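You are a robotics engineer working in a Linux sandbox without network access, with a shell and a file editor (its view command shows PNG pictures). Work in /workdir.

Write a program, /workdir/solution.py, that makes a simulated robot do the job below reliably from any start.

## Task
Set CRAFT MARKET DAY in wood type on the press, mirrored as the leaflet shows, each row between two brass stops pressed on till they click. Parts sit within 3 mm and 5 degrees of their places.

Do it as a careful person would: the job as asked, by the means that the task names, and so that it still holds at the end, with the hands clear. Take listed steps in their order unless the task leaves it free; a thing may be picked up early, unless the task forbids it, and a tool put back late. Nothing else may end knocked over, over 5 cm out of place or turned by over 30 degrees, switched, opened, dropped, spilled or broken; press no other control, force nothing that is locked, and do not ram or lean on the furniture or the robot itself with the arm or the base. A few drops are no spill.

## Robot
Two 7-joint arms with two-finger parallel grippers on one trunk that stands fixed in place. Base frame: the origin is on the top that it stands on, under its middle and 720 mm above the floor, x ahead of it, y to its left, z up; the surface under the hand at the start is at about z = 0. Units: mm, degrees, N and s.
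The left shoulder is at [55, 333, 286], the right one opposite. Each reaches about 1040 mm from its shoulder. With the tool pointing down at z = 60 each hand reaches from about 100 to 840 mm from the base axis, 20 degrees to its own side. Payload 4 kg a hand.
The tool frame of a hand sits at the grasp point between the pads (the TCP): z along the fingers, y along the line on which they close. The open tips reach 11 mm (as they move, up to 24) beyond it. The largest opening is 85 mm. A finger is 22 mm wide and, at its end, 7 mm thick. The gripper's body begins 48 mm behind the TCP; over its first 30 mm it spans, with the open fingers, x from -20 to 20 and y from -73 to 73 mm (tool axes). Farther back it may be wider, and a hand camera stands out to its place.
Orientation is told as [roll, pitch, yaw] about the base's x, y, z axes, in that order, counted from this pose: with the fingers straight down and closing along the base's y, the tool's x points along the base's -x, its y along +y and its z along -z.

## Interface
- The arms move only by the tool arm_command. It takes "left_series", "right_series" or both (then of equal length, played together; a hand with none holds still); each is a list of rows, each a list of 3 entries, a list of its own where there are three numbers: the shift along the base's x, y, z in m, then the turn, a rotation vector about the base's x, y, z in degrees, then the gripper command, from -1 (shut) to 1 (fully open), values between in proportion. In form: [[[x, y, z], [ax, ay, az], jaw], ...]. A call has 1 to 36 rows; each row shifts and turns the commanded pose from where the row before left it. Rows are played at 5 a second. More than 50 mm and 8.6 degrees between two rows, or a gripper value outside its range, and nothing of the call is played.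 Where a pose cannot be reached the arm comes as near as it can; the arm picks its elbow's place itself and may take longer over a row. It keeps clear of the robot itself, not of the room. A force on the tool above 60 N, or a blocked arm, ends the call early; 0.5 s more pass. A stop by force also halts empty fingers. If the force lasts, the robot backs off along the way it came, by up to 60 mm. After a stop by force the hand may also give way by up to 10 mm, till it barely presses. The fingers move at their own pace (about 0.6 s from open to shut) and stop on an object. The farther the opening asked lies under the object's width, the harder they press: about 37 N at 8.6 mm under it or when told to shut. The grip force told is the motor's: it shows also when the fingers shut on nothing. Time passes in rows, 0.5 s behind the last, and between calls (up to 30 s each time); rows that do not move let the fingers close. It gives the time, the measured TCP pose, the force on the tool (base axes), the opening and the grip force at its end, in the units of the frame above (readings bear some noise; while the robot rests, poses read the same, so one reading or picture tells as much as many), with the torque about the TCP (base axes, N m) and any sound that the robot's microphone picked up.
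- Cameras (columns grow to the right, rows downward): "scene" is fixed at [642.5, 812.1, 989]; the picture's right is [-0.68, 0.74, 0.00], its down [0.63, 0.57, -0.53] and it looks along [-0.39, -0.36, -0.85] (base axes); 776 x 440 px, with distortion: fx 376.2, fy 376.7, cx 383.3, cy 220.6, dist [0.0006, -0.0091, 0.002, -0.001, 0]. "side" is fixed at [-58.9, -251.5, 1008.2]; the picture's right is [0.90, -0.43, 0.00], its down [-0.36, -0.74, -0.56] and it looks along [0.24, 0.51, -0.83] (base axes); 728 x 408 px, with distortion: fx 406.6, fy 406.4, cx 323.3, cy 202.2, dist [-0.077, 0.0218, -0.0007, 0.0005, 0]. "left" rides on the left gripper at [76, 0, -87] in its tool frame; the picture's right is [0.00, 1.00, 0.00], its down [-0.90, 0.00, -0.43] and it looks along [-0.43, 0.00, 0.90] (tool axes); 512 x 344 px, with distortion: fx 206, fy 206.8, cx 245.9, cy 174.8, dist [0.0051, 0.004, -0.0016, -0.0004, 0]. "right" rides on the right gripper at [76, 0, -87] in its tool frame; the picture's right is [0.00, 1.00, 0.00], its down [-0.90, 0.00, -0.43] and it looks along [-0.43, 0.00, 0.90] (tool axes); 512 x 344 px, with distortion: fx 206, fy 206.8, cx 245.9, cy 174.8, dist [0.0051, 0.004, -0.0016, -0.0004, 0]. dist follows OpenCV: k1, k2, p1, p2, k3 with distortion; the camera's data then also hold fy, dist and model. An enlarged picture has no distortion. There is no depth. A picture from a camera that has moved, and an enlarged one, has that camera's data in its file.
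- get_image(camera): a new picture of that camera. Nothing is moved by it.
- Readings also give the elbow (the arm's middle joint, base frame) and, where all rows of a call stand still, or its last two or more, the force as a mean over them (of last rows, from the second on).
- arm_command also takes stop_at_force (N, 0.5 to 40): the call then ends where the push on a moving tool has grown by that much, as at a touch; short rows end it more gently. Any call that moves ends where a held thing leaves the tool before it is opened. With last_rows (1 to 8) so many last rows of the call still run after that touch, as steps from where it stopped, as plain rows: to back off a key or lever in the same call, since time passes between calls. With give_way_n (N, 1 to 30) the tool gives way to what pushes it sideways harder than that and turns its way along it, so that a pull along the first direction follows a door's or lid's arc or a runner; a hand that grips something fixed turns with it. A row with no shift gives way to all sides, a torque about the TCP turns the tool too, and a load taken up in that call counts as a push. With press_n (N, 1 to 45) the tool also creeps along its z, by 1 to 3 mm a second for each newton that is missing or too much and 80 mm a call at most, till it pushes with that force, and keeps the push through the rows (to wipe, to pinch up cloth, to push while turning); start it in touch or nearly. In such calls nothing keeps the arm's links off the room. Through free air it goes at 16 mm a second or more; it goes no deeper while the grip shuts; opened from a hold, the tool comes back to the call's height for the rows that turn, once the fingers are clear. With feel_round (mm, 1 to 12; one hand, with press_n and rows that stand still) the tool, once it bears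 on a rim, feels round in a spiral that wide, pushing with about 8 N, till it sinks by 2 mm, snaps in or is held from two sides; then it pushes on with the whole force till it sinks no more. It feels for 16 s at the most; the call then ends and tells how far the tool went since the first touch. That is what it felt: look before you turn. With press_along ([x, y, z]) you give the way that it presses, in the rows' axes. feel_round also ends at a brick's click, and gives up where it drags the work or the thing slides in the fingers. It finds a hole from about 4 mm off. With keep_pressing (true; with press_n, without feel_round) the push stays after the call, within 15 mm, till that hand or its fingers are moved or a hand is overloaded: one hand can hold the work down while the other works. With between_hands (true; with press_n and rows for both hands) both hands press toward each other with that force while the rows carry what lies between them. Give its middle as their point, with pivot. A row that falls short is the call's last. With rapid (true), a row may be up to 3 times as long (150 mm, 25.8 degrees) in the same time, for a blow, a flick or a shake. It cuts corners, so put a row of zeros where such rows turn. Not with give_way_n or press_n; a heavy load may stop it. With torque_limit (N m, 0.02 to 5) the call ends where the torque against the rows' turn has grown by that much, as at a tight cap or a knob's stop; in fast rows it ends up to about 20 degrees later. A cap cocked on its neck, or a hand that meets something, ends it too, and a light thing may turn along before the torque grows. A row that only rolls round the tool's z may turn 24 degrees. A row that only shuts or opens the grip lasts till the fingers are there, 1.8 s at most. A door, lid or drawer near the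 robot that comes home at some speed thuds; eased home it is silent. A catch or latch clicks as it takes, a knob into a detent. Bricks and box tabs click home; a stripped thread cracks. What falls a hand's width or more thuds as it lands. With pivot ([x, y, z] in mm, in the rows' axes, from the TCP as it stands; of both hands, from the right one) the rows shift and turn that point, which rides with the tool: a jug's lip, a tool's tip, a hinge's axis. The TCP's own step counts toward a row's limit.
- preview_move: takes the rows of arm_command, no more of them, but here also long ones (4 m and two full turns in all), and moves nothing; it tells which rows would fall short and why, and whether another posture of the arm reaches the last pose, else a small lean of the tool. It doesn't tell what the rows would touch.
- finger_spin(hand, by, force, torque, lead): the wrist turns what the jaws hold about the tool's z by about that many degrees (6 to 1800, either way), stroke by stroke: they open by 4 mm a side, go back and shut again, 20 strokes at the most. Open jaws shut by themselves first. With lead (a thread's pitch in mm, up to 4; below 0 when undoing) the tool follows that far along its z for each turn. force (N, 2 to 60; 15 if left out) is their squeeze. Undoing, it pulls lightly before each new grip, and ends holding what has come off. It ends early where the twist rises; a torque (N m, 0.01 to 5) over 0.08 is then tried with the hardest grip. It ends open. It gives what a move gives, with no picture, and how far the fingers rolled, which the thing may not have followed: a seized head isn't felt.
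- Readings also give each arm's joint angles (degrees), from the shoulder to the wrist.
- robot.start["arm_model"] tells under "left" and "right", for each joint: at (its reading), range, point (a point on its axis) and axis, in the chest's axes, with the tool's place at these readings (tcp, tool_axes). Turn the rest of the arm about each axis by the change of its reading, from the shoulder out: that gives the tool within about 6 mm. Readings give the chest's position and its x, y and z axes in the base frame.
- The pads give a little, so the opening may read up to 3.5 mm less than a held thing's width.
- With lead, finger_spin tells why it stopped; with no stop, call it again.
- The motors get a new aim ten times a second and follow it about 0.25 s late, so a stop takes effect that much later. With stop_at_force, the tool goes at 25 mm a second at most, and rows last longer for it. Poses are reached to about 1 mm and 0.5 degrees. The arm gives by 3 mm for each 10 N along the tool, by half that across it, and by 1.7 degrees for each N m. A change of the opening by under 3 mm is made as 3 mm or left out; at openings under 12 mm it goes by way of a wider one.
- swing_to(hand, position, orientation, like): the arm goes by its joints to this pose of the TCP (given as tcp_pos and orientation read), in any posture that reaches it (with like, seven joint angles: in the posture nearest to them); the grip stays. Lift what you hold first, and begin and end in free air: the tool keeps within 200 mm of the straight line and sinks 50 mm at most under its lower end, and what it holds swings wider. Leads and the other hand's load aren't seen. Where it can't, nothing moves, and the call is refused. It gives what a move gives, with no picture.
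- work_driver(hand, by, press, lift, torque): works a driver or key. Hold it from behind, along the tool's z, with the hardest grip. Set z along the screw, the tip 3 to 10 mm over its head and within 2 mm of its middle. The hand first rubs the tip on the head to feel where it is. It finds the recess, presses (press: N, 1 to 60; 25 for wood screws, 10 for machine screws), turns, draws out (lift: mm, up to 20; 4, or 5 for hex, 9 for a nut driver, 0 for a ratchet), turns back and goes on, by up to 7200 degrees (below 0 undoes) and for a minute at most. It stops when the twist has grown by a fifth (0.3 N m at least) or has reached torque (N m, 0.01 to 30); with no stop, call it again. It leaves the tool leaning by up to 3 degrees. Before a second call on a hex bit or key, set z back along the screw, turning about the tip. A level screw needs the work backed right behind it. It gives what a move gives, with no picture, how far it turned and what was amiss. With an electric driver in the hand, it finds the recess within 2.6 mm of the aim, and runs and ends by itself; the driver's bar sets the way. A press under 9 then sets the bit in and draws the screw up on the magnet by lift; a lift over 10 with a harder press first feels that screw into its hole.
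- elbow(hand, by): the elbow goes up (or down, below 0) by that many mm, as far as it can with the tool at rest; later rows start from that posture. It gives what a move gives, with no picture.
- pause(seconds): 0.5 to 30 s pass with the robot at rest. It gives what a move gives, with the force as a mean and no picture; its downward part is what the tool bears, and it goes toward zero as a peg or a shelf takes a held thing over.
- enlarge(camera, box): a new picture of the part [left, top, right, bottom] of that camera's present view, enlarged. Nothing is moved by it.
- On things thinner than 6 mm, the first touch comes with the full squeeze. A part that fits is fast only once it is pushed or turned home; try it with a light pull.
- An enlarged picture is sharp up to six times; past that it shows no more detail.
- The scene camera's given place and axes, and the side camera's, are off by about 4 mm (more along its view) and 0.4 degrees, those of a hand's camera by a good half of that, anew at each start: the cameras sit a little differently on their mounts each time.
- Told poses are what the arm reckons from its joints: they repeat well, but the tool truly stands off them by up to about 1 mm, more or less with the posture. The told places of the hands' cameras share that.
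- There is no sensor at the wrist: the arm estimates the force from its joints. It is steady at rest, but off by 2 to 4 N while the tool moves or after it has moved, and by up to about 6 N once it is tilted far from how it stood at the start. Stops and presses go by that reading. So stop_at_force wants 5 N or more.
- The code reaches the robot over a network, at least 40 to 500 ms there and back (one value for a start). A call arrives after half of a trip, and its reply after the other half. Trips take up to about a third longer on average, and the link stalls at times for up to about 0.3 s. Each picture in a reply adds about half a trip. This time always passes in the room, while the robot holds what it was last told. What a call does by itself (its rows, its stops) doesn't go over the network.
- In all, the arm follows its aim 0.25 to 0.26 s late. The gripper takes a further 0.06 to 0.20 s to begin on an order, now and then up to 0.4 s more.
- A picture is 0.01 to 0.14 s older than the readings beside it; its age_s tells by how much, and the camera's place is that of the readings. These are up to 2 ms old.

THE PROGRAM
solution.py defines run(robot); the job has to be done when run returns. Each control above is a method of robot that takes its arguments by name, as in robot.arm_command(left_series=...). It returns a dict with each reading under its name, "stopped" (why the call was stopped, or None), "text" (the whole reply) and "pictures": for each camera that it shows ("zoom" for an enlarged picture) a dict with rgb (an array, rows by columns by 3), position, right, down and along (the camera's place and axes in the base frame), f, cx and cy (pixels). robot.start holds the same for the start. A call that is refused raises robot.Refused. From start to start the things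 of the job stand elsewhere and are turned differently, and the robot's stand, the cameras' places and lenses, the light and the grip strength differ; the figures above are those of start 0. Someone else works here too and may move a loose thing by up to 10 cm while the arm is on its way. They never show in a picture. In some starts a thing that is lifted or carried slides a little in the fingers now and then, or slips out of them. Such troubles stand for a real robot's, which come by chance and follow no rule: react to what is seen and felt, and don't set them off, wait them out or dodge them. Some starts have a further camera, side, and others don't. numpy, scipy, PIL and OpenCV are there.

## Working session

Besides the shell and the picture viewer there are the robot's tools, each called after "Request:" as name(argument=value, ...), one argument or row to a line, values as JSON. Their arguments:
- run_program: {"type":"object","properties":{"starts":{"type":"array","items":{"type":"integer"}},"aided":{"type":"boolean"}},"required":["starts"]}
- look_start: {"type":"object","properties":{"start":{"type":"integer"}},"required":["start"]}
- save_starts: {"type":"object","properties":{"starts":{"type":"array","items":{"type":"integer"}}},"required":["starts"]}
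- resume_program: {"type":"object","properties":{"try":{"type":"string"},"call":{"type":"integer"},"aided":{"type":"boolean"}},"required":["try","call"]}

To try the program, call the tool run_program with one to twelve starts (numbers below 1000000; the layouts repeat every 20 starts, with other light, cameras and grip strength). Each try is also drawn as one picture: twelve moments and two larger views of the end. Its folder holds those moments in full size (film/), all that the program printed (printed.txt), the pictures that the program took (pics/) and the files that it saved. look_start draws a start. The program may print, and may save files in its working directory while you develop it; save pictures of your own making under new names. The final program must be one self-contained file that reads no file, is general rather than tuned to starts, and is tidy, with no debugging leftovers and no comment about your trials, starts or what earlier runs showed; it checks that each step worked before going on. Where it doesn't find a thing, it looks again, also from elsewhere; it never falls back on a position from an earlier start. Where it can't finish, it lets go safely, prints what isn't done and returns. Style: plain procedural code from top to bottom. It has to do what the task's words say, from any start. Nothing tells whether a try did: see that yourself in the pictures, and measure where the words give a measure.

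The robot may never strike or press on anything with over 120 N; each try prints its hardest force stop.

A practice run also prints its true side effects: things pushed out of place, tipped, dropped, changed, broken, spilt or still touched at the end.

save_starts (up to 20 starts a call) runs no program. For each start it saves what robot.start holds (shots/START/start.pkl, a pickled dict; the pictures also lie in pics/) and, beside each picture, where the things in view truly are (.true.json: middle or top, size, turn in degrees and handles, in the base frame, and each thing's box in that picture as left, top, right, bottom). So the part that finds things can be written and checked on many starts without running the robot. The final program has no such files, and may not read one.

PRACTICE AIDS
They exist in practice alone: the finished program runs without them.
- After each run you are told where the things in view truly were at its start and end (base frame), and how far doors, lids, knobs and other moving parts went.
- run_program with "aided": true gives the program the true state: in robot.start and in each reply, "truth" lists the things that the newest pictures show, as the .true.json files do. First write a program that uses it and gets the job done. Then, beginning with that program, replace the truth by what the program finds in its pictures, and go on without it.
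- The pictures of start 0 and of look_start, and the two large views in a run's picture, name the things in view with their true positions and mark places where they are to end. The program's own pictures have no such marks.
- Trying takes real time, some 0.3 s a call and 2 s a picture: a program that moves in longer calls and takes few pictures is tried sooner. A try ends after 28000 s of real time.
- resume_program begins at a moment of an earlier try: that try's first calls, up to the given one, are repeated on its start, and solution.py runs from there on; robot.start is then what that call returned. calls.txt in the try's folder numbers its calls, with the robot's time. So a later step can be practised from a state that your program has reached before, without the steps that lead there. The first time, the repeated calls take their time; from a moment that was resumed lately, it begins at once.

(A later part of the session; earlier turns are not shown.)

Request:
run_program(
  starts=[140,141,142,143,144,145,146,147,156,158,153,151],
)

```text
start 140: the program ran to its end; ended at 919 s after 757 calls; force stops 0; side effects: none; picture: runs/047_start140/film.png
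truly, at the start (base frame, mm): wooden letter c middle [113.0, 768.0, 12.0], turned -91.0 degrees; wooden letter r middle [326.0, -112.0, 12.0], turned 138.0 degrees; wooden letter a middle [372.0, 698.0, 12.0], turned -90.0 degrees; wooden letter f middle [232.0, -120.0, 12.0], turned -146.0 degrees; wooden letter t middle [231.0, 716.0, 12.0], turned -67.0 degrees; wooden letter m middle [186.0, -16.0, 12.0], turned -87.0 degrees; wooden letter a middle [293.0, 801.0, 12.0], turned -82.0 degrees; wooden letter r middle [303.0, -41.0, 12.0], turned -77.0 degrees; wooden letter k middle [215.0, 644.0, 12.0], turned 3.0 degrees; wooden letter e middle [477.0, 111.0, 12.0], turned -82.0 degrees; wooden letter t middle [297.0, 674.0, 12.0], turned 170.0 degrees; wooden letter d middle [225.0, 72.0, 12.0], turned -134.0 degrees; wooden letter a middle [77.0, 94.0, 12.0], turned -131.0 degrees; wooden letter y middle [124.0, 633.0, 12.0], turned 23.0 degrees; brass stop middle [141.0, 131.0, 7.0], turned -114.0 degrees; brass stop middle [281.0, 151.0, 7.0], turned -92.0 degrees
truly, at the end (base frame, mm): wooden letter c middle [362.0, 285.0, 32.0], turned -90.0 degrees; wooden letter r middle [362.0, 317.0, 32.0], turned -90.0 degrees; wooden letter a middle [362.0, 353.0, 32.0], turned -90.0 degrees; wooden letter f middle [362.0, 385.0, 32.0], turned -90.0 degrees; wooden letter t middle [290.0, 442.0, 32.0], turned -90.0 degrees; wooden letter m middle [290.0, 266.0, 32.0], turned -90.0 degrees; wooden letter a middle [218.0, 346.0, 32.0], turned -90.0 degrees; wooden letter r middle [290.0, 344.0, 32.0], turned -90.0 degrees; wooden letter k middle [290.0, 379.0, 32.0], turned -90.0 degrees; wooden letter e middle [290.0, 413.0, 32.0], turned -90.0 degrees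; wooden letter t middle [362.0, 414.0, 32.0], turned -90.0 degrees; wooden letter d middle [218.0, 309.0, 32.0], turned -90.0 degrees; wooden letter a middle [290.0, 308.0, 32.0], turned -90.0 degrees; wooden letter y middle [218.0, 386.0, 32.0], turned -90.0 degrees; brass stop middle [290.0, 233.0, 32.0], turned 122.0 degrees; brass stop middle [362.0, 260.0, 32.0], turned -78.0 degrees

start 141: the program ran to its end; ended at 1027 s after 686 calls; force stops 0; side effects: none; picture: runs/047_start141/film.png
truly, at the start (base frame, mm): wooden letter c middle [31.0, 657.0, 12.0], turned -109.0 degrees; wooden letter r middle [241.0, -167.0, 12.0], turned -57.0 degrees; wooden letter a middle [309.0, 669.0, 12.0], turned -62.0 degrees; wooden letter f middle [115.0, -161.0, 12.0], turned -93.0 degrees; wooden letter t middle [31.0, 565.0, 12.0], turned -101.0 degrees; wooden letter m middle [72.0, -93.0, 12.0], turned -65.0 degrees; wooden letter a middle [326.0, 753.0, 12.0], turned -90.0 degrees; wooden letter r middle [297.0, -90.0, 12.0], turned 156.0 degrees; wooden letter k middle [230.0, 693.0, 12.0], turned -70.0 degrees; wooden letter e middle [446.0, 66.0, 12.0], turned -129.0 degrees; wooden letter t middle [312.0, 589.0, 12.0], turned -127.0 degrees; wooden letter d middle [214.0, -9.0, 12.0], turned -83.0 degrees; wooden letter a middle [107.0, 38.0, 12.0], turned -97.0 degrees; wooden letter y middle [131.0, 607.0, 12.0], turned -85.0 degrees; brass stop middle [179.0, 82.0, 7.0], turned -104.0 degrees; brass stop middle [226.0, 93.0, 7.0], turned -93.0 degrees
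truly, at the end (base frame, mm): wooden letter c middle [312.0, 235.0, 32.0], turned -90.0 degrees; wooden letter r middle [240.0, 294.0, 32.0], turned -90.0 degrees; wooden letter a middle [312.0, 304.0, 32.0], turned -90.0 degrees; wooden letter f middle [312.0, 336.0, 32.0], turned -90.0 degrees; wooden letter t middle [240.0, 392.0, 32.0], turned -89.0 degrees; wooden letter m middle [240.0, 216.0, 32.0], turned -90.0 degrees; wooden letter a middle [168.0, 296.0, 32.0], turned -90.0 degrees; wooden letter r middle [312.0, 268.0, 32.0], turned -90.0 degrees; wooden letter k middle [240.0, 329.0, 32.0], turned -90.0 degrees; wooden letter e middle [240.0, 363.0, 32.0], turned -90.0 degrees; wooden letter t middle [312.0, 363.0, 32.0], turned -90.0 degrees; wooden letter d middle [168.0, 259.0, 32.0], turned -90.0 degrees; wooden letter a middle [240.0, 258.0, 32.0], turned -90.0 degrees; wooden letter y middle [168.0, 336.0, 32.0], turned -90.0 degrees; brass stop middle [168.0, 231.0, 32.0], turned -119.0 degrees; brass stop middle [240.0, 183.0, 32.0], turned -123.0 degrees

start 142: the program ran to its end; ended at 1006 s after 738 calls; force stops 0; side effects: none; picture: runs/047_start142/film.png
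truly, at the start (base frame, mm): wooden letter c middle [91.0, 731.0, 12.0], turned 137.0 degrees; wooden letter r middle [373.0, -133.0, 12.0], turned -91.0 degrees; wooden letter a middle [359.0, 608.0, 12.0], turned -83.0 degrees; wooden letter f middle [235.0, -93.0, 12.0], turned -118.0 degrees; wooden letter t middle [91.0, 614.0, 12.0], turned -70.0 degrees; wooden letter m middle [119.0, 52.0, 12.0], turned -90.0 degrees; wooden letter a middle [319.0, 799.0, 12.0], turned -103.0 degrees; wooden letter r middle [258.0, 2.0, 12.0], turned -25.0 degrees; wooden letter k middle [296.0, 716.0, 12.0], turned -125.0 degrees; wooden letter e middle [369.0, -9.0, 12.0], turned -58.0 degrees; wooden letter t middle [268.0, 635.0, 12.0], turned -90.0 degrees; wooden letter d middle [408.0, 117.0, 12.0], turned -70.0 degrees; wooden letter a middle [194.0, 76.0, 12.0], turned -107.0 degrees; wooden letter y middle [193.0, 624.0, 12.0], turned -57.0 degrees; brass stop middle [136.0, 146.0, 7.0], turned -147.0 degrees; brass stop middle [260.0, 118.0, 7.0], turned -83.0 degrees
truly, at the end (base frame, mm): wooden letter c middle [362.0, 285.0, 32.0], turned -90.0 degrees; wooden letter r middle [290.0, 345.0, 32.0], turned -90.0 degrees; wooden letter a middle [362.0, 354.0, 32.0], turned -90.0 degrees; wooden letter f middle [362.0, 387.0, 32.0], turned -90.0 degrees; wooden letter t middle [362.0, 415.0, 32.0], turned -90.0 degrees; wooden letter m middle [290.0, 266.0, 32.0], turned -90.0 degrees; wooden letter a middle [218.0, 346.0, 32.0], turned -90.0 degrees; wooden letter r middle [362.0, 318.0, 32.0], turned -90.0 degrees; wooden letter k middle [290.0, 381.0, 32.0], turned -90.0 degrees; wooden letter e middle [290.0, 413.0, 32.0], turned -90.0 degrees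; wooden letter t middle [290.0, 442.0, 32.0], turned -90.0 degrees; wooden letter d middle [218.0, 309.0, 32.0], turned -90.0 degrees; wooden letter a middle [290.0, 308.0, 32.0], turned -90.0 degrees; wooden letter y middle [218.0, 386.0, 32.0], turned -90.0 degrees; brass stop middle [362.0, 260.0, 32.0], turned 152.0 degrees; brass stop middle [290.0, 233.0, 32.0], turned -69.0 degrees

start 143: the program ran to its end; ended at 964 s after 726 calls; force stops 0; side effects: none; picture: runs/047_start143/film.png
truly, at the start (base frame, mm): wooden letter c middle [187.0, 831.0, 12.0], turned 133.0 degrees; wooden letter r middle [415.0, -60.0, 12.0], turned -89.0 degrees; wooden letter a middle [363.0, 664.0, 12.0], turned -93.0 degrees; wooden letter f middle [341.0, -124.0, 12.0], turned -124.0 degrees; wooden letter t middle [220.0, 704.0, 12.0], turned -59.0 degrees; wooden letter m middle [95.0, 77.0, 12.0], turned -106.0 degrees; wooden letter a middle [390.0, 795.0, 12.0], turned -99.0 degrees; wooden letter r middle [274.0, -30.0, 12.0], turned -69.0 degrees; wooden letter k middle [299.0, 763.0, 12.0], turned -101.0 degrees; wooden letter e middle [420.0, 56.0, 12.0], turned -123.0 degrees; wooden letter t middle [256.0, 636.0, 12.0], turned -67.0 degrees; wooden letter d middle [197.0, 115.0, 12.0], turned -108.0 degrees; wooden letter a middle [199.0, 51.0, 12.0], turned -102.0 degrees; wooden letter y middle [126.0, 565.0, 12.0], turned -110.0 degrees; brass stop middle [132.0, 193.0, 7.0], turned -87.0 degrees; brass stop middle [289.0, 149.0, 7.0], turned -83.0 degrees
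truly, at the end (base frame, mm): wooden letter c middle [362.0, 286.0, 32.0], turned -90.0 degrees; wooden letter r middle [362.0, 318.0, 32.0], turned -90.0 degrees; wooden letter a middle [362.0, 354.0, 32.0], turned -90.0 degrees; wooden letter f middle [362.0, 386.0, 32.0], turned -90.0 degrees; wooden letter t middle [290.0, 440.0, 32.0], turned -90.0 degrees; wooden letter m middle [290.0, 266.0, 32.0], turned -90.0 degrees; wooden letter a middle [218.0, 346.0, 32.0], turned -91.0 degrees; wooden letter r middle [290.0, 345.0, 32.0], turned -90.0 degrees; wooden letter k middle [290.0, 380.0, 32.0], turned -90.0 degrees; wooden letter e middle [290.0, 412.0, 32.0], turned -90.0 degrees; wooden letter t middle [362.0, 413.0, 32.0], turned -90.0 degrees; wooden letter d middle [218.0, 309.0, 32.0], turned -90.0 degrees; wooden letter a middle [290.0, 308.0, 32.0], turned -90.0 degrees; wooden letter y middle [218.0, 386.0, 32.0], turned -90.0 degrees; brass stop middle [362.0, 260.0, 32.0], turned 17.0 degrees; brass stop middle [218.0, 281.0, 32.0], turned -55.0 degrees

start 144: the program ran to its end; ended at 1187 s after 778 calls; force stops 0; side effects: none; picture: runs/047_start144/film.png
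truly, at the start (base frame, mm): wooden letter c middle [61.0, 766.0, 12.0], turned -161.0 degrees; wooden letter r middle [366.0, -29.0, 12.0], turned -68.0 degrees; wooden letter a middle [371.0, 670.0, 12.0], turned -106.0 degrees; wooden letter f middle [229.0, -57.0, 12.0], turned -60.0 degrees; wooden letter t middle [250.0, 702.0, 12.0], turned 127.0 degrees; wooden letter m middle [122.0, -41.0, 12.0], turned -66.0 degrees; wooden letter a middle [256.0, 810.0, 12.0], turned 43.0 degrees; wooden letter r middle [242.0, 45.0, 12.0], turned -167.0 degrees; wooden letter k middle [346.0, 734.0, 12.0], turned -80.0 degrees; wooden letter e middle [426.0, 40.0, 12.0], turned 15.0 degrees; wooden letter t middle [211.0, 637.0, 12.0], turned -95.0 degrees; wooden letter d middle [405.0, 116.0, 12.0], turned -74.0 degrees; wooden letter a middle [120.0, 64.0, 12.0], turned 119.0 degrees; wooden letter y middle [101.0, 615.0, 12.0], turned -95.0 degrees; brass stop middle [179.0, 124.0, 7.0], turned -74.0 degrees; brass stop middle [276.0, 109.0, 7.0], turned -123.0 degrees
truly, at the end (base frame, mm): wooden letter c middle [362.0, 285.0, 32.0], turned -90.0 degrees; wooden letter r middle [362.0, 317.0, 32.0], turned -90.0 degrees; wooden letter a middle [218.0, 346.0, 32.0], turned -90.0 degrees; wooden letter f middle [362.0, 385.0, 32.0], turned -90.0 degrees; wooden letter t middle [362.0, 413.0, 32.0], turned -90.0 degrees; wooden letter m middle [290.0, 266.0, 32.0], turned -90.0 degrees; wooden letter a middle [362.0, 353.0, 32.0], turned -90.0 degrees; wooden letter r middle [290.0, 344.0, 32.0], turned -90.0 degrees; wooden letter k middle [290.0, 380.0, 32.0], turned -90.0 degrees; wooden letter e middle [290.0, 412.0, 32.0], turned -90.0 degrees;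 wooden letter t middle [290.0, 441.0, 32.0], turned -90.0 degrees; wooden letter d middle [218.0, 309.0, 32.0], turned -90.0 degrees; wooden letter a middle [290.0, 308.0, 32.0], turned -90.0 degrees; wooden letter y middle [218.0, 387.0, 32.0], turned -90.0 degrees; brass stop middle [290.0, 233.0, 32.0], turned -149.0 degrees; brass stop middle [362.0, 260.0, 32.0], turned -109.0 degrees

start 145: the program ran to its end; ended at 1028 s after 803 calls; force stops 0; side effects: none; picture: runs/047_start145/film.png
truly, at the start (base frame, mm): wooden letter c middle [174.0, 763.0, 12.0], turned -53.0 degrees; wooden letter r middle [306.0, -113.0, 12.0], turned -40.0 degrees; wooden letter a middle [377.0, 640.0, 12.0], turned -110.0 degrees; wooden letter f middle [223.0, -198.0, 12.0], turned -73.0 degrees; wooden letter t middle [54.0, 654.0, 12.0], turned -95.0 degrees; wooden letter m middle [134.0, -60.0, 12.0], turned -101.0 degrees; wooden letter a middle [266.0, 772.0, 12.0], turned -54.0 degrees; wooden letter r middle [224.0, -109.0, 12.0], turned -111.0 degrees; wooden letter k middle [274.0, 697.0, 12.0], turned -66.0 degrees; wooden letter e middle [413.0, -5.0, 12.0], turned -80.0 degrees; wooden letter t middle [156.0, 582.0, 12.0], turned -72.0 degrees; wooden letter d middle [247.0, 31.0, 12.0], turned -109.0 degrees; wooden letter a middle [126.0, 4.0, 12.0], turned -85.0 degrees; wooden letter y middle [17.0, 531.0, 12.0], turned -86.0 degrees; brass stop middle [144.0, 68.0, 7.0], turned -156.0 degrees; brass stop middle [211.0, 92.0, 7.0], turned -80.0 degrees
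truly, at the end (base frame, mm): wooden letter c middle [312.0, 235.0, 32.0], turned -89.0 degrees; wooden letter r middle [312.0, 267.0, 32.0], turned -89.0 degrees; wooden letter a middle [240.0, 258.0, 32.0], turned -90.0 degrees; wooden letter f middle [312.0, 336.0, 32.0], turned -90.0 degrees; wooden letter t middle [240.0, 391.0, 32.0], turned -90.0 degrees; wooden letter m middle [240.0, 216.0, 32.0], turned -90.0 degrees; wooden letter a middle [312.0, 303.0, 32.0], turned -89.0 degrees; wooden letter r middle [240.0, 294.0, 32.0], turned -90.0 degrees; wooden letter k middle [240.0, 329.0, 32.0], turned -90.0 degrees; wooden letter e middle [240.0, 363.0, 32.0], turned -90.0 degrees; wooden letter t middle [312.0, 364.0, 32.0], turned -90.0 degrees; wooden letter d middle [168.0, 259.0, 32.0], turned -90.0 degrees; wooden letter a middle [168.0, 296.0, 32.0], turned -90.0 degrees; wooden letter y middle [168.0, 336.0, 32.0], turned -90.0 degrees; brass stop middle [240.0, 183.0, 32.0], turned -81.0 degrees; brass stop middle [168.0, 231.0, 32.0], turned -66.0 degrees

start 146: the program ran to its end; ended at 860 s after 714 calls; force stops 0; side effects: none; picture: runs/047_start146/film.png
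truly, at the start (base frame, mm): wooden letter c middle [184.0, 101.0, 12.0], turned -78.0 degrees; wooden letter r middle [332.0, -833.0, 12.0], turned -90.0 degrees; wooden letter a middle [361.0, -16.0, 12.0], turned -67.0 degrees; wooden letter f middle [200.0, -856.0, 12.0], turned -106.0 degrees; wooden letter t middle [241.0, 5.0, 12.0], turned -109.0 degrees; wooden letter m middle [124.0, -716.0, 12.0], turned -63.0 degrees; wooden letter a middle [292.0, 135.0, 12.0], turned -87.0 degrees; wooden letter r middle [242.0, -736.0, 12.0], turned -117.0 degrees; wooden letter k middle [213.0, -52.0, 12.0], turned -89.0 degrees; wooden letter e middle [319.0, -655.0, 12.0], turned -103.0 degrees; wooden letter t middle [325.0, -130.0, 12.0], turned -80.0 degrees; wooden letter d middle [391.0, -603.0, 12.0], turned -95.0 degrees; wooden letter a middle [110.0, -617.0, 12.0], turned -97.0 degrees; wooden letter y middle [101.0, -192.0, 12.0], turned -60.0 degrees; brass stop middle [120.0, -565.0, 7.0], turned -105.0 degrees; brass stop middle [224.0, -582.0, 7.0], turned -78.0 degrees
truly, at the end (base frame, mm): wooden letter c middle [362.0, -415.0, 32.0], turned -90.0 degrees; wooden letter r middle [290.0, -356.0, 32.0], turned -90.0 degrees; wooden letter a middle [362.0, -346.0, 32.0], turned -90.0 degrees; wooden letter f middle [362.0, -314.0, 32.0], turned -90.0 degrees; wooden letter t middle [290.0, -259.0, 32.0], turned -90.0 degrees; wooden letter m middle [290.0, -434.0, 32.0], turned -90.0 degrees; wooden letter a middle [218.0, -354.0, 32.0], turned -90.0 degrees; wooden letter r middle [362.0, -382.0, 32.0], turned -90.0 degrees; wooden letter k middle [290.0, -320.0, 32.0], turned -90.0 degrees; wooden letter e middle [290.0, -288.0, 32.0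], turned -90.0 degrees; wooden letter t middle [362.0, -287.0, 32.0], turned -90.0 degrees; wooden letter d middle [218.0, -391.0, 32.0], turned -90.0 degrees; wooden letter a middle [290.0, -392.0, 32.0], turned -90.0 degrees; wooden letter y middle [218.0, -313.0, 32.0], turned -90.0 degrees; brass stop middle [218.0, -419.0, 32.0], turned -29.0 degrees; brass stop middle [290.0, -467.0, 32.0], turned -49.0 degrees

start 147: the program ran to its end; ended at 887 s after 720 calls; force stops 0; side effects: none; picture: runs/047_start147/film.png
truly, at the start (base frame, mm): wooden letter c middle [278.0, 792.0, 12.0], turned -35.0 degrees; wooden letter r middle [252.0, -179.0, 12.0], turned -93.0 degrees; wooden letter a middle [331.0, 519.0, 12.0], turned -69.0 degrees; wooden letter f middle [234.0, -45.0, 12.0], turned -65.0 degrees; wooden letter t middle [175.0, 673.0, 12.0], turned -116.0 degrees; wooden letter m middle [143.0, -72.0, 12.0], turned -74.0 degrees; wooden letter a middle [328.0, 668.0, 12.0], turned -93.0 degrees; wooden letter r middle [347.0, -116.0, 12.0], turned -102.0 degrees; wooden letter k middle [251.0, 685.0, 12.0], turned -100.0 degrees; wooden letter e middle [383.0, -13.0, 12.0], turned -58.0 degrees; wooden letter t middle [168.0, 585.0, 12.0], turned -73.0 degrees; wooden letter d middle [201.0, 40.0, 12.0], turned -88.0 degrees; wooden letter a middle [98.0, 58.0, 12.0], turned -92.0 degrees; wooden letter y middle [77.0, 601.0, 12.0], turned -97.0 degrees; brass stop middle [78.0, 110.0, 7.0], turned -81.0 degrees; brass stop middle [256.0, 68.0, 7.0], turned -88.0 degrees
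truly, at the end (base frame, mm): wooden letter c middle [312.0, 235.0, 32.0], turned -90.0 degrees; wooden letter r middle [240.0, 294.0, 32.0], turned -90.0 degrees; wooden letter a middle [168.0, 296.0, 32.0], turned -90.0 degrees; wooden letter f middle [312.0, 336.0, 32.0], turned -90.0 degrees; wooden letter t middle [240.0, 391.0, 32.0], turned -90.0 degrees; wooden letter m middle [240.0, 216.0, 32.0], turned -90.0 degrees; wooden letter a middle [240.0, 258.0, 32.0], turned -90.0 degrees; wooden letter r middle [312.0, 267.0, 32.0], turned -90.0 degrees; wooden letter k middle [240.0, 330.0, 32.0], turned -90.0 degrees; wooden letter e middle [240.0, 363.0, 32.0], turned -90.0 degrees; wooden letter t middle [312.0, 365.0, 32.0], turned -90.0 degrees; wooden letter d middle [168.0, 259.0, 32.0], turned -90.0 degrees; wooden letter a middle [312.0, 303.0, 32.0], turned -90.0 degrees; wooden letter y middle [168.0, 336.0, 32.0], turned -90.0 degrees; brass stop middle [168.0, 231.0, 32.0], turned -126.0 degrees; brass stop middle [240.0, 183.0, 32.0], turned -73.0 degrees

start 156: the program ran to its end; ended at 1055 s after 801 calls; force stops 0; side effects: none; picture: runs/047_start156/film.png
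truly, at the start (base frame, mm): wooden letter c middle [686.0, 187.0, 12.0], turned 170.0 degrees; wooden letter r middle [-122.0, -30.0, 12.0], turned -143.0 degrees; wooden letter a middle [655.0, -56.0, 12.0], turned -121.0 degrees; wooden letter f middle [-84.0, 136.0, 12.0], turned 178.0 degrees; wooden letter t middle [777.0, 17.0, 12.0], turned -171.0 degrees; wooden letter m middle [88.0, 155.0, 12.0], turned 171.0 degrees; wooden letter a middle [816.0, -68.0, 12.0], turned -177.0 degrees; wooden letter r middle [-12.0, 120.0, 12.0], turned -157.0 degrees; wooden letter k middle [739.0, -68.0, 12.0], turned 48.0 degrees; wooden letter e middle [78.0, -185.0, 12.0], turned 168.0 degrees; wooden letter t middle [669.0, 78.0, 12.0], turned -175.0 degrees; wooden letter d middle [96.0, -5.0, 12.0], turned 138.0 degrees; wooden letter a middle [71.0, 80.0, 12.0], turned -51.0 degrees; wooden letter y middle [593.0, 199.0, 12.0], turned 179.0 degrees; brass stop middle [166.0, 167.0, 7.0], turned -164.0 degrees; brass stop middle [150.0, 51.0, 7.0], turned 180.0 degrees
truly, at the end (base frame, mm): wooden letter c middle [286.0, -62.0, 32.0], turned -180.0 degrees; wooden letter r middle [344.0, 10.0, 32.0], turned -180.0 degrees; wooden letter a middle [356.0, -62.0, 32.0], turned -180.0 degrees; wooden letter f middle [388.0, -62.0, 32.0], turned -180.0 degrees; wooden letter t middle [442.0, 10.0, 32.0], turned -180.0 degrees; wooden letter m middle [266.0, 10.0, 32.0], turned -180.0 degrees; wooden letter a middle [346.0, 82.0, 32.0], turned -180.0 degrees; wooden letter r middle [318.0, -62.0, 32.0], turned 180.0 degrees; wooden letter k middle [380.0, 10.0, 32.0], turned -180.0 degrees; wooden letter e middle [414.0, 10.0, 32.0], turned -180.0 degrees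; wooden letter t middle [415.0, -62.0, 32.0], turned -180.0 degrees; wooden letter d middle [309.0, 82.0, 32.0], turned -180.0 degrees; wooden letter a middle [308.0, 10.0, 32.0], turned -180.0 degrees; wooden letter y middle [388.0, 82.0, 32.0], turned 180.0 degrees; brass stop middle [233.0, 10.0, 32.0], turned -43.0 degrees; brass stop middle [281.0, 82.0, 32.0], turned 73.0 degrees

start 158: the program ran to its end; ended at 1512 s after 1004 calls; force stops 0; side effects: none; picture: runs/047_start158/film.png
truly, at the start (base frame, mm): wooden letter c middle [817.0, 112.0, 12.0], turned 161.0 degrees; wooden letter r middle [-55.0, -101.0, 12.0], turned -163.0 degrees; wooden letter a middle [582.0, 19.0, 12.0], turned 176.0 degrees; wooden letter f middle [-123.0, 12.0, 12.0], turned 163.0 degrees; wooden letter t middle [745.0, 83.0, 12.0], turned -105.0 degrees; wooden letter m middle [-20.0, 187.0, 12.0], turned 166.0 degrees; wooden letter a middle [821.0, -61.0, 12.0], turned 161.0 degrees; wooden letter r middle [-33.0, 112.0, 12.0], turned 164.0 degrees; wooden letter k middle [753.0, 1.0, 12.0], turned 165.0 degrees; wooden letter e middle [40.0, -87.0, 12.0], turned 93.0 degrees; wooden letter t middle [593.0, 113.0, 12.0], turned -163.0 degrees; wooden letter d middle [126.0, -29.0, 12.0], turned 171.0 degrees; wooden letter a middle [62.0, 167.0, 12.0], turned -172.0 degrees; wooden letter y middle [633.0, 215.0, 12.0], turned 166.0 degrees; brass stop middle [138.0, 184.0, 7.0], turned 143.0 degrees; brass stop middle [140.0, -91.0, 7.0], turned -153.0 degrees
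truly, at the end (base frame, mm): wooden letter c middle [286.0, -62.0, 32.0], turned 180.0 degrees; wooden letter r middle [345.0, 10.0, 32.0], turned 180.0 degrees; wooden letter a middle [355.0, -62.0, 32.0], turned -180.0 degrees; wooden letter f middle [387.0, -62.0, 32.0], turned -180.0 degrees; wooden letter t middle [441.0, 10.0, 32.0], turned 180.0 degrees; wooden letter m middle [266.0, 10.0, 32.0], turned 180.0 degrees; wooden letter a middle [346.0, 82.0, 32.0], turned 180.0 degrees; wooden letter r middle [319.0, -62.0, 32.0], turned -180.0 degrees; wooden letter k middle [380.0, 10.0, 32.0], turned -180.0 degrees; wooden letter e middle [413.0, 10.0, 32.0], turned 180.0 degrees; wooden letter t middle [415.0, -62.0, 32.0], turned 180.0 degrees; wooden letter d middle [309.0, 82.0, 32.0], turned 180.0 degrees; wooden letter a middle [309.0, 10.0, 32.0], turned 180.0 degrees; wooden letter y middle [386.0, 82.0, 32.0], turned 180.0 degrees; brass stop middle [281.0, 82.0, 32.0], turned -23.0 degrees; brass stop middle [260.0, -62.0, 32.0], turned -62.0 degrees

start 153: the program ran to its end; ended at 996 s after 778 calls; force stops 0; side effects: none; picture: runs/047_start153/film.png
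truly, at the start (base frame, mm): wooden letter c middle [164.0, 777.0, 12.0], turned -114.0 degrees; wooden letter r middle [277.0, -145.0, 12.0], turned -65.0 degrees; wooden letter a middle [387.0, 665.0, 12.0], turned -53.0 degrees; wooden letter f middle [156.0, -148.0, 12.0], turned -87.0 degrees; wooden letter t middle [209.0, 626.0, 12.0], turned -39.0 degrees; wooden letter m middle [180.0, -56.0, 12.0], turned -86.0 degrees; wooden letter a middle [362.0, 746.0, 12.0], turned -67.0 degrees; wooden letter r middle [302.0, -82.0, 12.0], turned -101.0 degrees; wooden letter k middle [298.0, 661.0, 12.0], turned -112.0 degrees; wooden letter e middle [437.0, -3.0, 12.0], turned -25.0 degrees; wooden letter t middle [260.0, 551.0, 12.0], turned -92.0 degrees; wooden letter d middle [252.0, 12.0, 12.0], turned -71.0 degrees; wooden letter a middle [112.0, 27.0, 12.0], turned -91.0 degrees; wooden letter y middle [84.0, 571.0, 12.0], turned -52.0 degrees; brass stop middle [123.0, 78.0, 7.0], turned -89.0 degrees; brass stop middle [268.0, 99.0, 7.0], turned -90.0 degrees
truly, at the end (base frame, mm): wooden letter c middle [362.0, 235.0, 32.0], turned -90.0 degrees; wooden letter r middle [290.0, 294.0, 32.0], turned -90.0 degrees; wooden letter a middle [362.0, 305.0, 32.0], turned -90.0 degrees; wooden letter f middle [362.0, 337.0, 32.0], turned -90.0 degrees; wooden letter t middle [290.0, 391.0, 32.0], turned -90.0 degrees; wooden letter m middle [290.0, 216.0, 32.0], turned -90.0 degrees; wooden letter a middle [290.0, 258.0, 32.0], turned -90.0 degrees; wooden letter r middle [362.0, 268.0, 32.0], turned -90.0 degrees; wooden letter k middle [290.0, 330.0, 32.0], turned -90.0 degrees; wooden letter e middle [290.0, 362.0, 32.0], turned -90.0 degrees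; wooden letter t middle [362.0, 364.0, 32.0], turned -90.0 degrees; wooden letter d middle [218.0, 259.0, 32.0], turned -90.0 degrees; wooden letter a middle [218.0, 296.0, 32.0], turned -90.0 degrees; wooden letter y middle [218.0, 337.0, 32.0], turned -90.0 degrees; brass stop middle [218.0, 231.0, 32.0], turned -135.0 degrees; brass stop middle [362.0, 210.0, 32.0], turned -61.0 degrees

start 151: the program ran to its end; ended at 1040 s after 688 calls; force stops 0; side effects: none; picture: runs/047_start151/film.png
truly, at the start (base frame, mm): wooden letter c middle [155.0, 824.0, 12.0], turned 132.0 degrees; wooden letter r middle [340.0, -120.0, 12.0], turned -99.0 degrees; wooden letter a middle [413.0, 583.0, 12.0], turned -79.0 degrees; wooden letter f middle [144.0, -75.0, 12.0], turned -91.0 degrees; wooden letter t middle [238.0, 746.0, 12.0], turned -120.0 degrees; wooden letter m middle [139.0, -4.0, 12.0], turned -103.0 degrees; wooden letter a middle [330.0, 810.0, 12.0], turned -89.0 degrees; wooden letter r middle [315.0, -60.0, 12.0], turned -88.0 degrees; wooden letter k middle [398.0, 725.0, 12.0], turned -104.0 degrees; wooden letter e middle [447.0, 94.0, 12.0], turned -83.0 degrees; wooden letter t middle [317.0, 657.0, 12.0], turned -116.0 degrees; wooden letter d middle [218.0, 33.0, 12.0], turned -11.0 degrees; wooden letter a middle [271.0, 136.0, 12.0], turned -101.0 degrees; wooden letter y middle [90.0, 617.0, 12.0], turned -58.0 degrees; brass stop middle [159.0, 122.0, 7.0], turned -102.0 degrees; brass stop middle [385.0, 85.0, 7.0], turned 43.0 degrees
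truly, at the end (base frame, mm): wooden letter c middle [362.0, 285.0, 32.0], turned -90.0 degrees; wooden letter r middle [290.0, 346.0, 32.0], turned -90.0 degrees; wooden letter a middle [362.0, 355.0, 32.0], turned -90.0 degrees; wooden letter f middle [362.0, 387.0, 32.0], turned -90.0 degrees; wooden letter t middle [290.0, 442.0, 32.0], turned -90.0 degrees; wooden letter m middle [290.0, 266.0, 32.0], turned -90.0 degrees; wooden letter a middle [218.0, 346.0, 32.0], turned -91.0 degrees; wooden letter r middle [362.0, 317.0, 32.0], turned -90.0 degrees; wooden letter k middle [290.0, 382.0, 32.0], turned -90.0 degrees; wooden letter e middle [290.0, 414.0, 32.0], turned -90.0 degrees; wooden letter t middle [362.0, 415.0, 32.0], turned -90.0 degrees; wooden letter d middle [218.0, 309.0, 32.0], turned -90.0 degrees; wooden letter a middle [290.0, 309.0, 32.0], turned -90.0 degrees; wooden letter y middle [218.0, 387.0, 32.0], turned -91.0 degrees; brass stop middle [218.0, 281.0, 32.0], turned -132.0 degrees; brass stop middle [290.0, 233.0, 32.0], turned 29.0 degrees
```

```bash
cd /workdir && for s in 140 141 142 143 144 145 146 147 156 158 153 151; do echo "== $s printed: $(wc -c < runs/047_start$s/printed.txt) slips $(grep -c SLIP runs/047_start$s/log.txt) warn $(grep -c -E 'WARNING|Traceback' runs/047_start$s/log.txt) snaps $(grep -c snap runs/047_start$s/log.txt) takeback $(grep -c take_back runs/047_start$s/log.txt) swing $(grep -c '!swing' runs/047_start$s/log.txt) doubt $(grep -c '! doubt' runs/047_start$s/log.txt) stray $(grep -c '!stray' runs/047_start$s/log.txt) seatfail $(grep -c -E '! seat_' runs/047_start$s/log.txt)"; done; grep -E '!' runs/047_start158/log.txt | grep -v preview | cut -c1-170 | head -70
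```

```text
== 140 printed: 0 slips 1 warn 0 snaps 6 takeback 0 swing 0 doubt 0 stray 0 seatfail 0
== 141 printed: 0 slips 0 warn 0 snaps 6 takeback 0 swing 0 doubt 0 stray 0 seatfail 0
== 142 printed: 0 slips 0 warn 0 snaps 6 takeback 0 swing 0 doubt 0 stray 0 seatfail 0
== 143 printed: 0 slips 0 warn 0 snaps 6 takeback 0 swing 0 doubt 0 stray 0 seatfail 0
== 144 printed: 0 slips 2 warn 0 snaps 6 takeback 0 swing 0 doubt 0 stray 1 seatfail 0
== 145 printed: 0 slips 0 warn 0 snaps 6 takeback 0 swing 0 doubt 1 stray 0 seatfail 0
== 146 printed: 0 slips 0 warn 0 snaps 6 takeback 0 swing 0 doubt 1 stray 0 seatfail 0
== 147 printed: 0 slips 0 warn 0 snaps 6 takeback 0 swing 0 doubt 0 stray 0 seatfail 0
== 156 printed: 0 slips 0 warn 0 snaps 6 takeback 0 swing 0 doubt 1 stray 0 seatfail 0
== 158 printed: 0 slips 2 warn 0 snaps 6 takeback 0 swing 0 doubt 0 stray 1 seatfail 0
== 153 printed: 0 slips 1 warn 0 snaps 6 takeback 0 swing 0 doubt 0 stray 0 seatfail 0
== 151 printed: 0 slips 0 warn 0 snaps 6 takeback 0 swing 0 doubt 0 stray 0 seatfail 0
[ 392.5  365 p33] ! play SLIP ('A', array([-76.,  31.,  85.,  -3.,   0.,  -0.]), 0.0, 0.0)
[ 394.4  365 p33] !   play left [-77.  32.  85.  -3.  -0.  -0.] [0.0, 0.3, 1.4] 0.0 []
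[ 394.4  365 p33] !  travel left [-5. 72. 86.  0.  0.  0.] False [ 55.  42.  18.  91. -16.  50. -27.] 0
[ 394.4  365 p33] ! carry False
[ 395.4  366 p33] ! deliver None
[ 395.4  366 p33] ! free_hand False [-77.  32.  85.  -3.  -0.  -0.]
[ 407.9  375 p34] ! examine [-116.   30.]
[ 445.5  407 p37] !match_any ['A'] [-116.   28.   22.] [34, 35, 36] ('A', array([465.5, -17.8,  40. ]), 16, 0.74)
[ 445.5  408 p37] !stray A [-114.   25.   29.  -16.   -3.    1.] lean 16 low 21.4
[ 445.5  408 p37] !plan relay A right 2.56 39 [ -0.  -1.  27. -90.   5.   0.] [-116.   31.   55.  -89.  -11.    3.] [ -39. -201.   30.  -60.    5.    0.]
[ 615.3  569 p50] ! deliver None
[ 615.3  569 p50] ! free_hand True [-66.  72.  85.  -0.  -0.   0.]
[ 856.0  800 p75] !plan relay T left 2.67 29 [ -0.  -2.  29. -90.  10.   0.] [-393.  -74.   29.  -15.   10.    0.] [-318.  -41.   29.  -30.   10.    0.]
[ 895.9  835 p77] ! play SLIP ('T', array([-321.,  -42.,   85.,   60.,    0.,    0.]), 0.0, 0.0)
[ 897.7  835 p77] !   play left [-321.  -42.   85.   60.    0.    0.] [-0.1, -1.8, -0.6] 0.0 []
[ 897.7  835 p77] !  travel left [-92.   0.  86.   0.   0.   0.] False [ 33.  63.  27.  46. -25.  76. -73.] 0
[ 897.7  835 p77] ! carry False
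[ 898.8  836 p77] ! deliver None
[ 898.8  836 p77] ! free_hand False [-321.  -42.   85.   60.    0.    0.]
[1196.0 1074 p105] ! deliver None
[1196.0 1074 p105] ! free_hand True [-95.  72.  88.   0.   0.   0.]
[1348.1 1205 p118] !  travel left [-117.   55.   93.   90.   20.    0.] False [ 40.  42.   4.  89.  -4.  49. -34.] 
[1357.6 1214 p118] !  travel left [-117.   55.   93.   90.   20.    0.] False [-13.  17.  23.  86.  -7.  77.   7.] 
```

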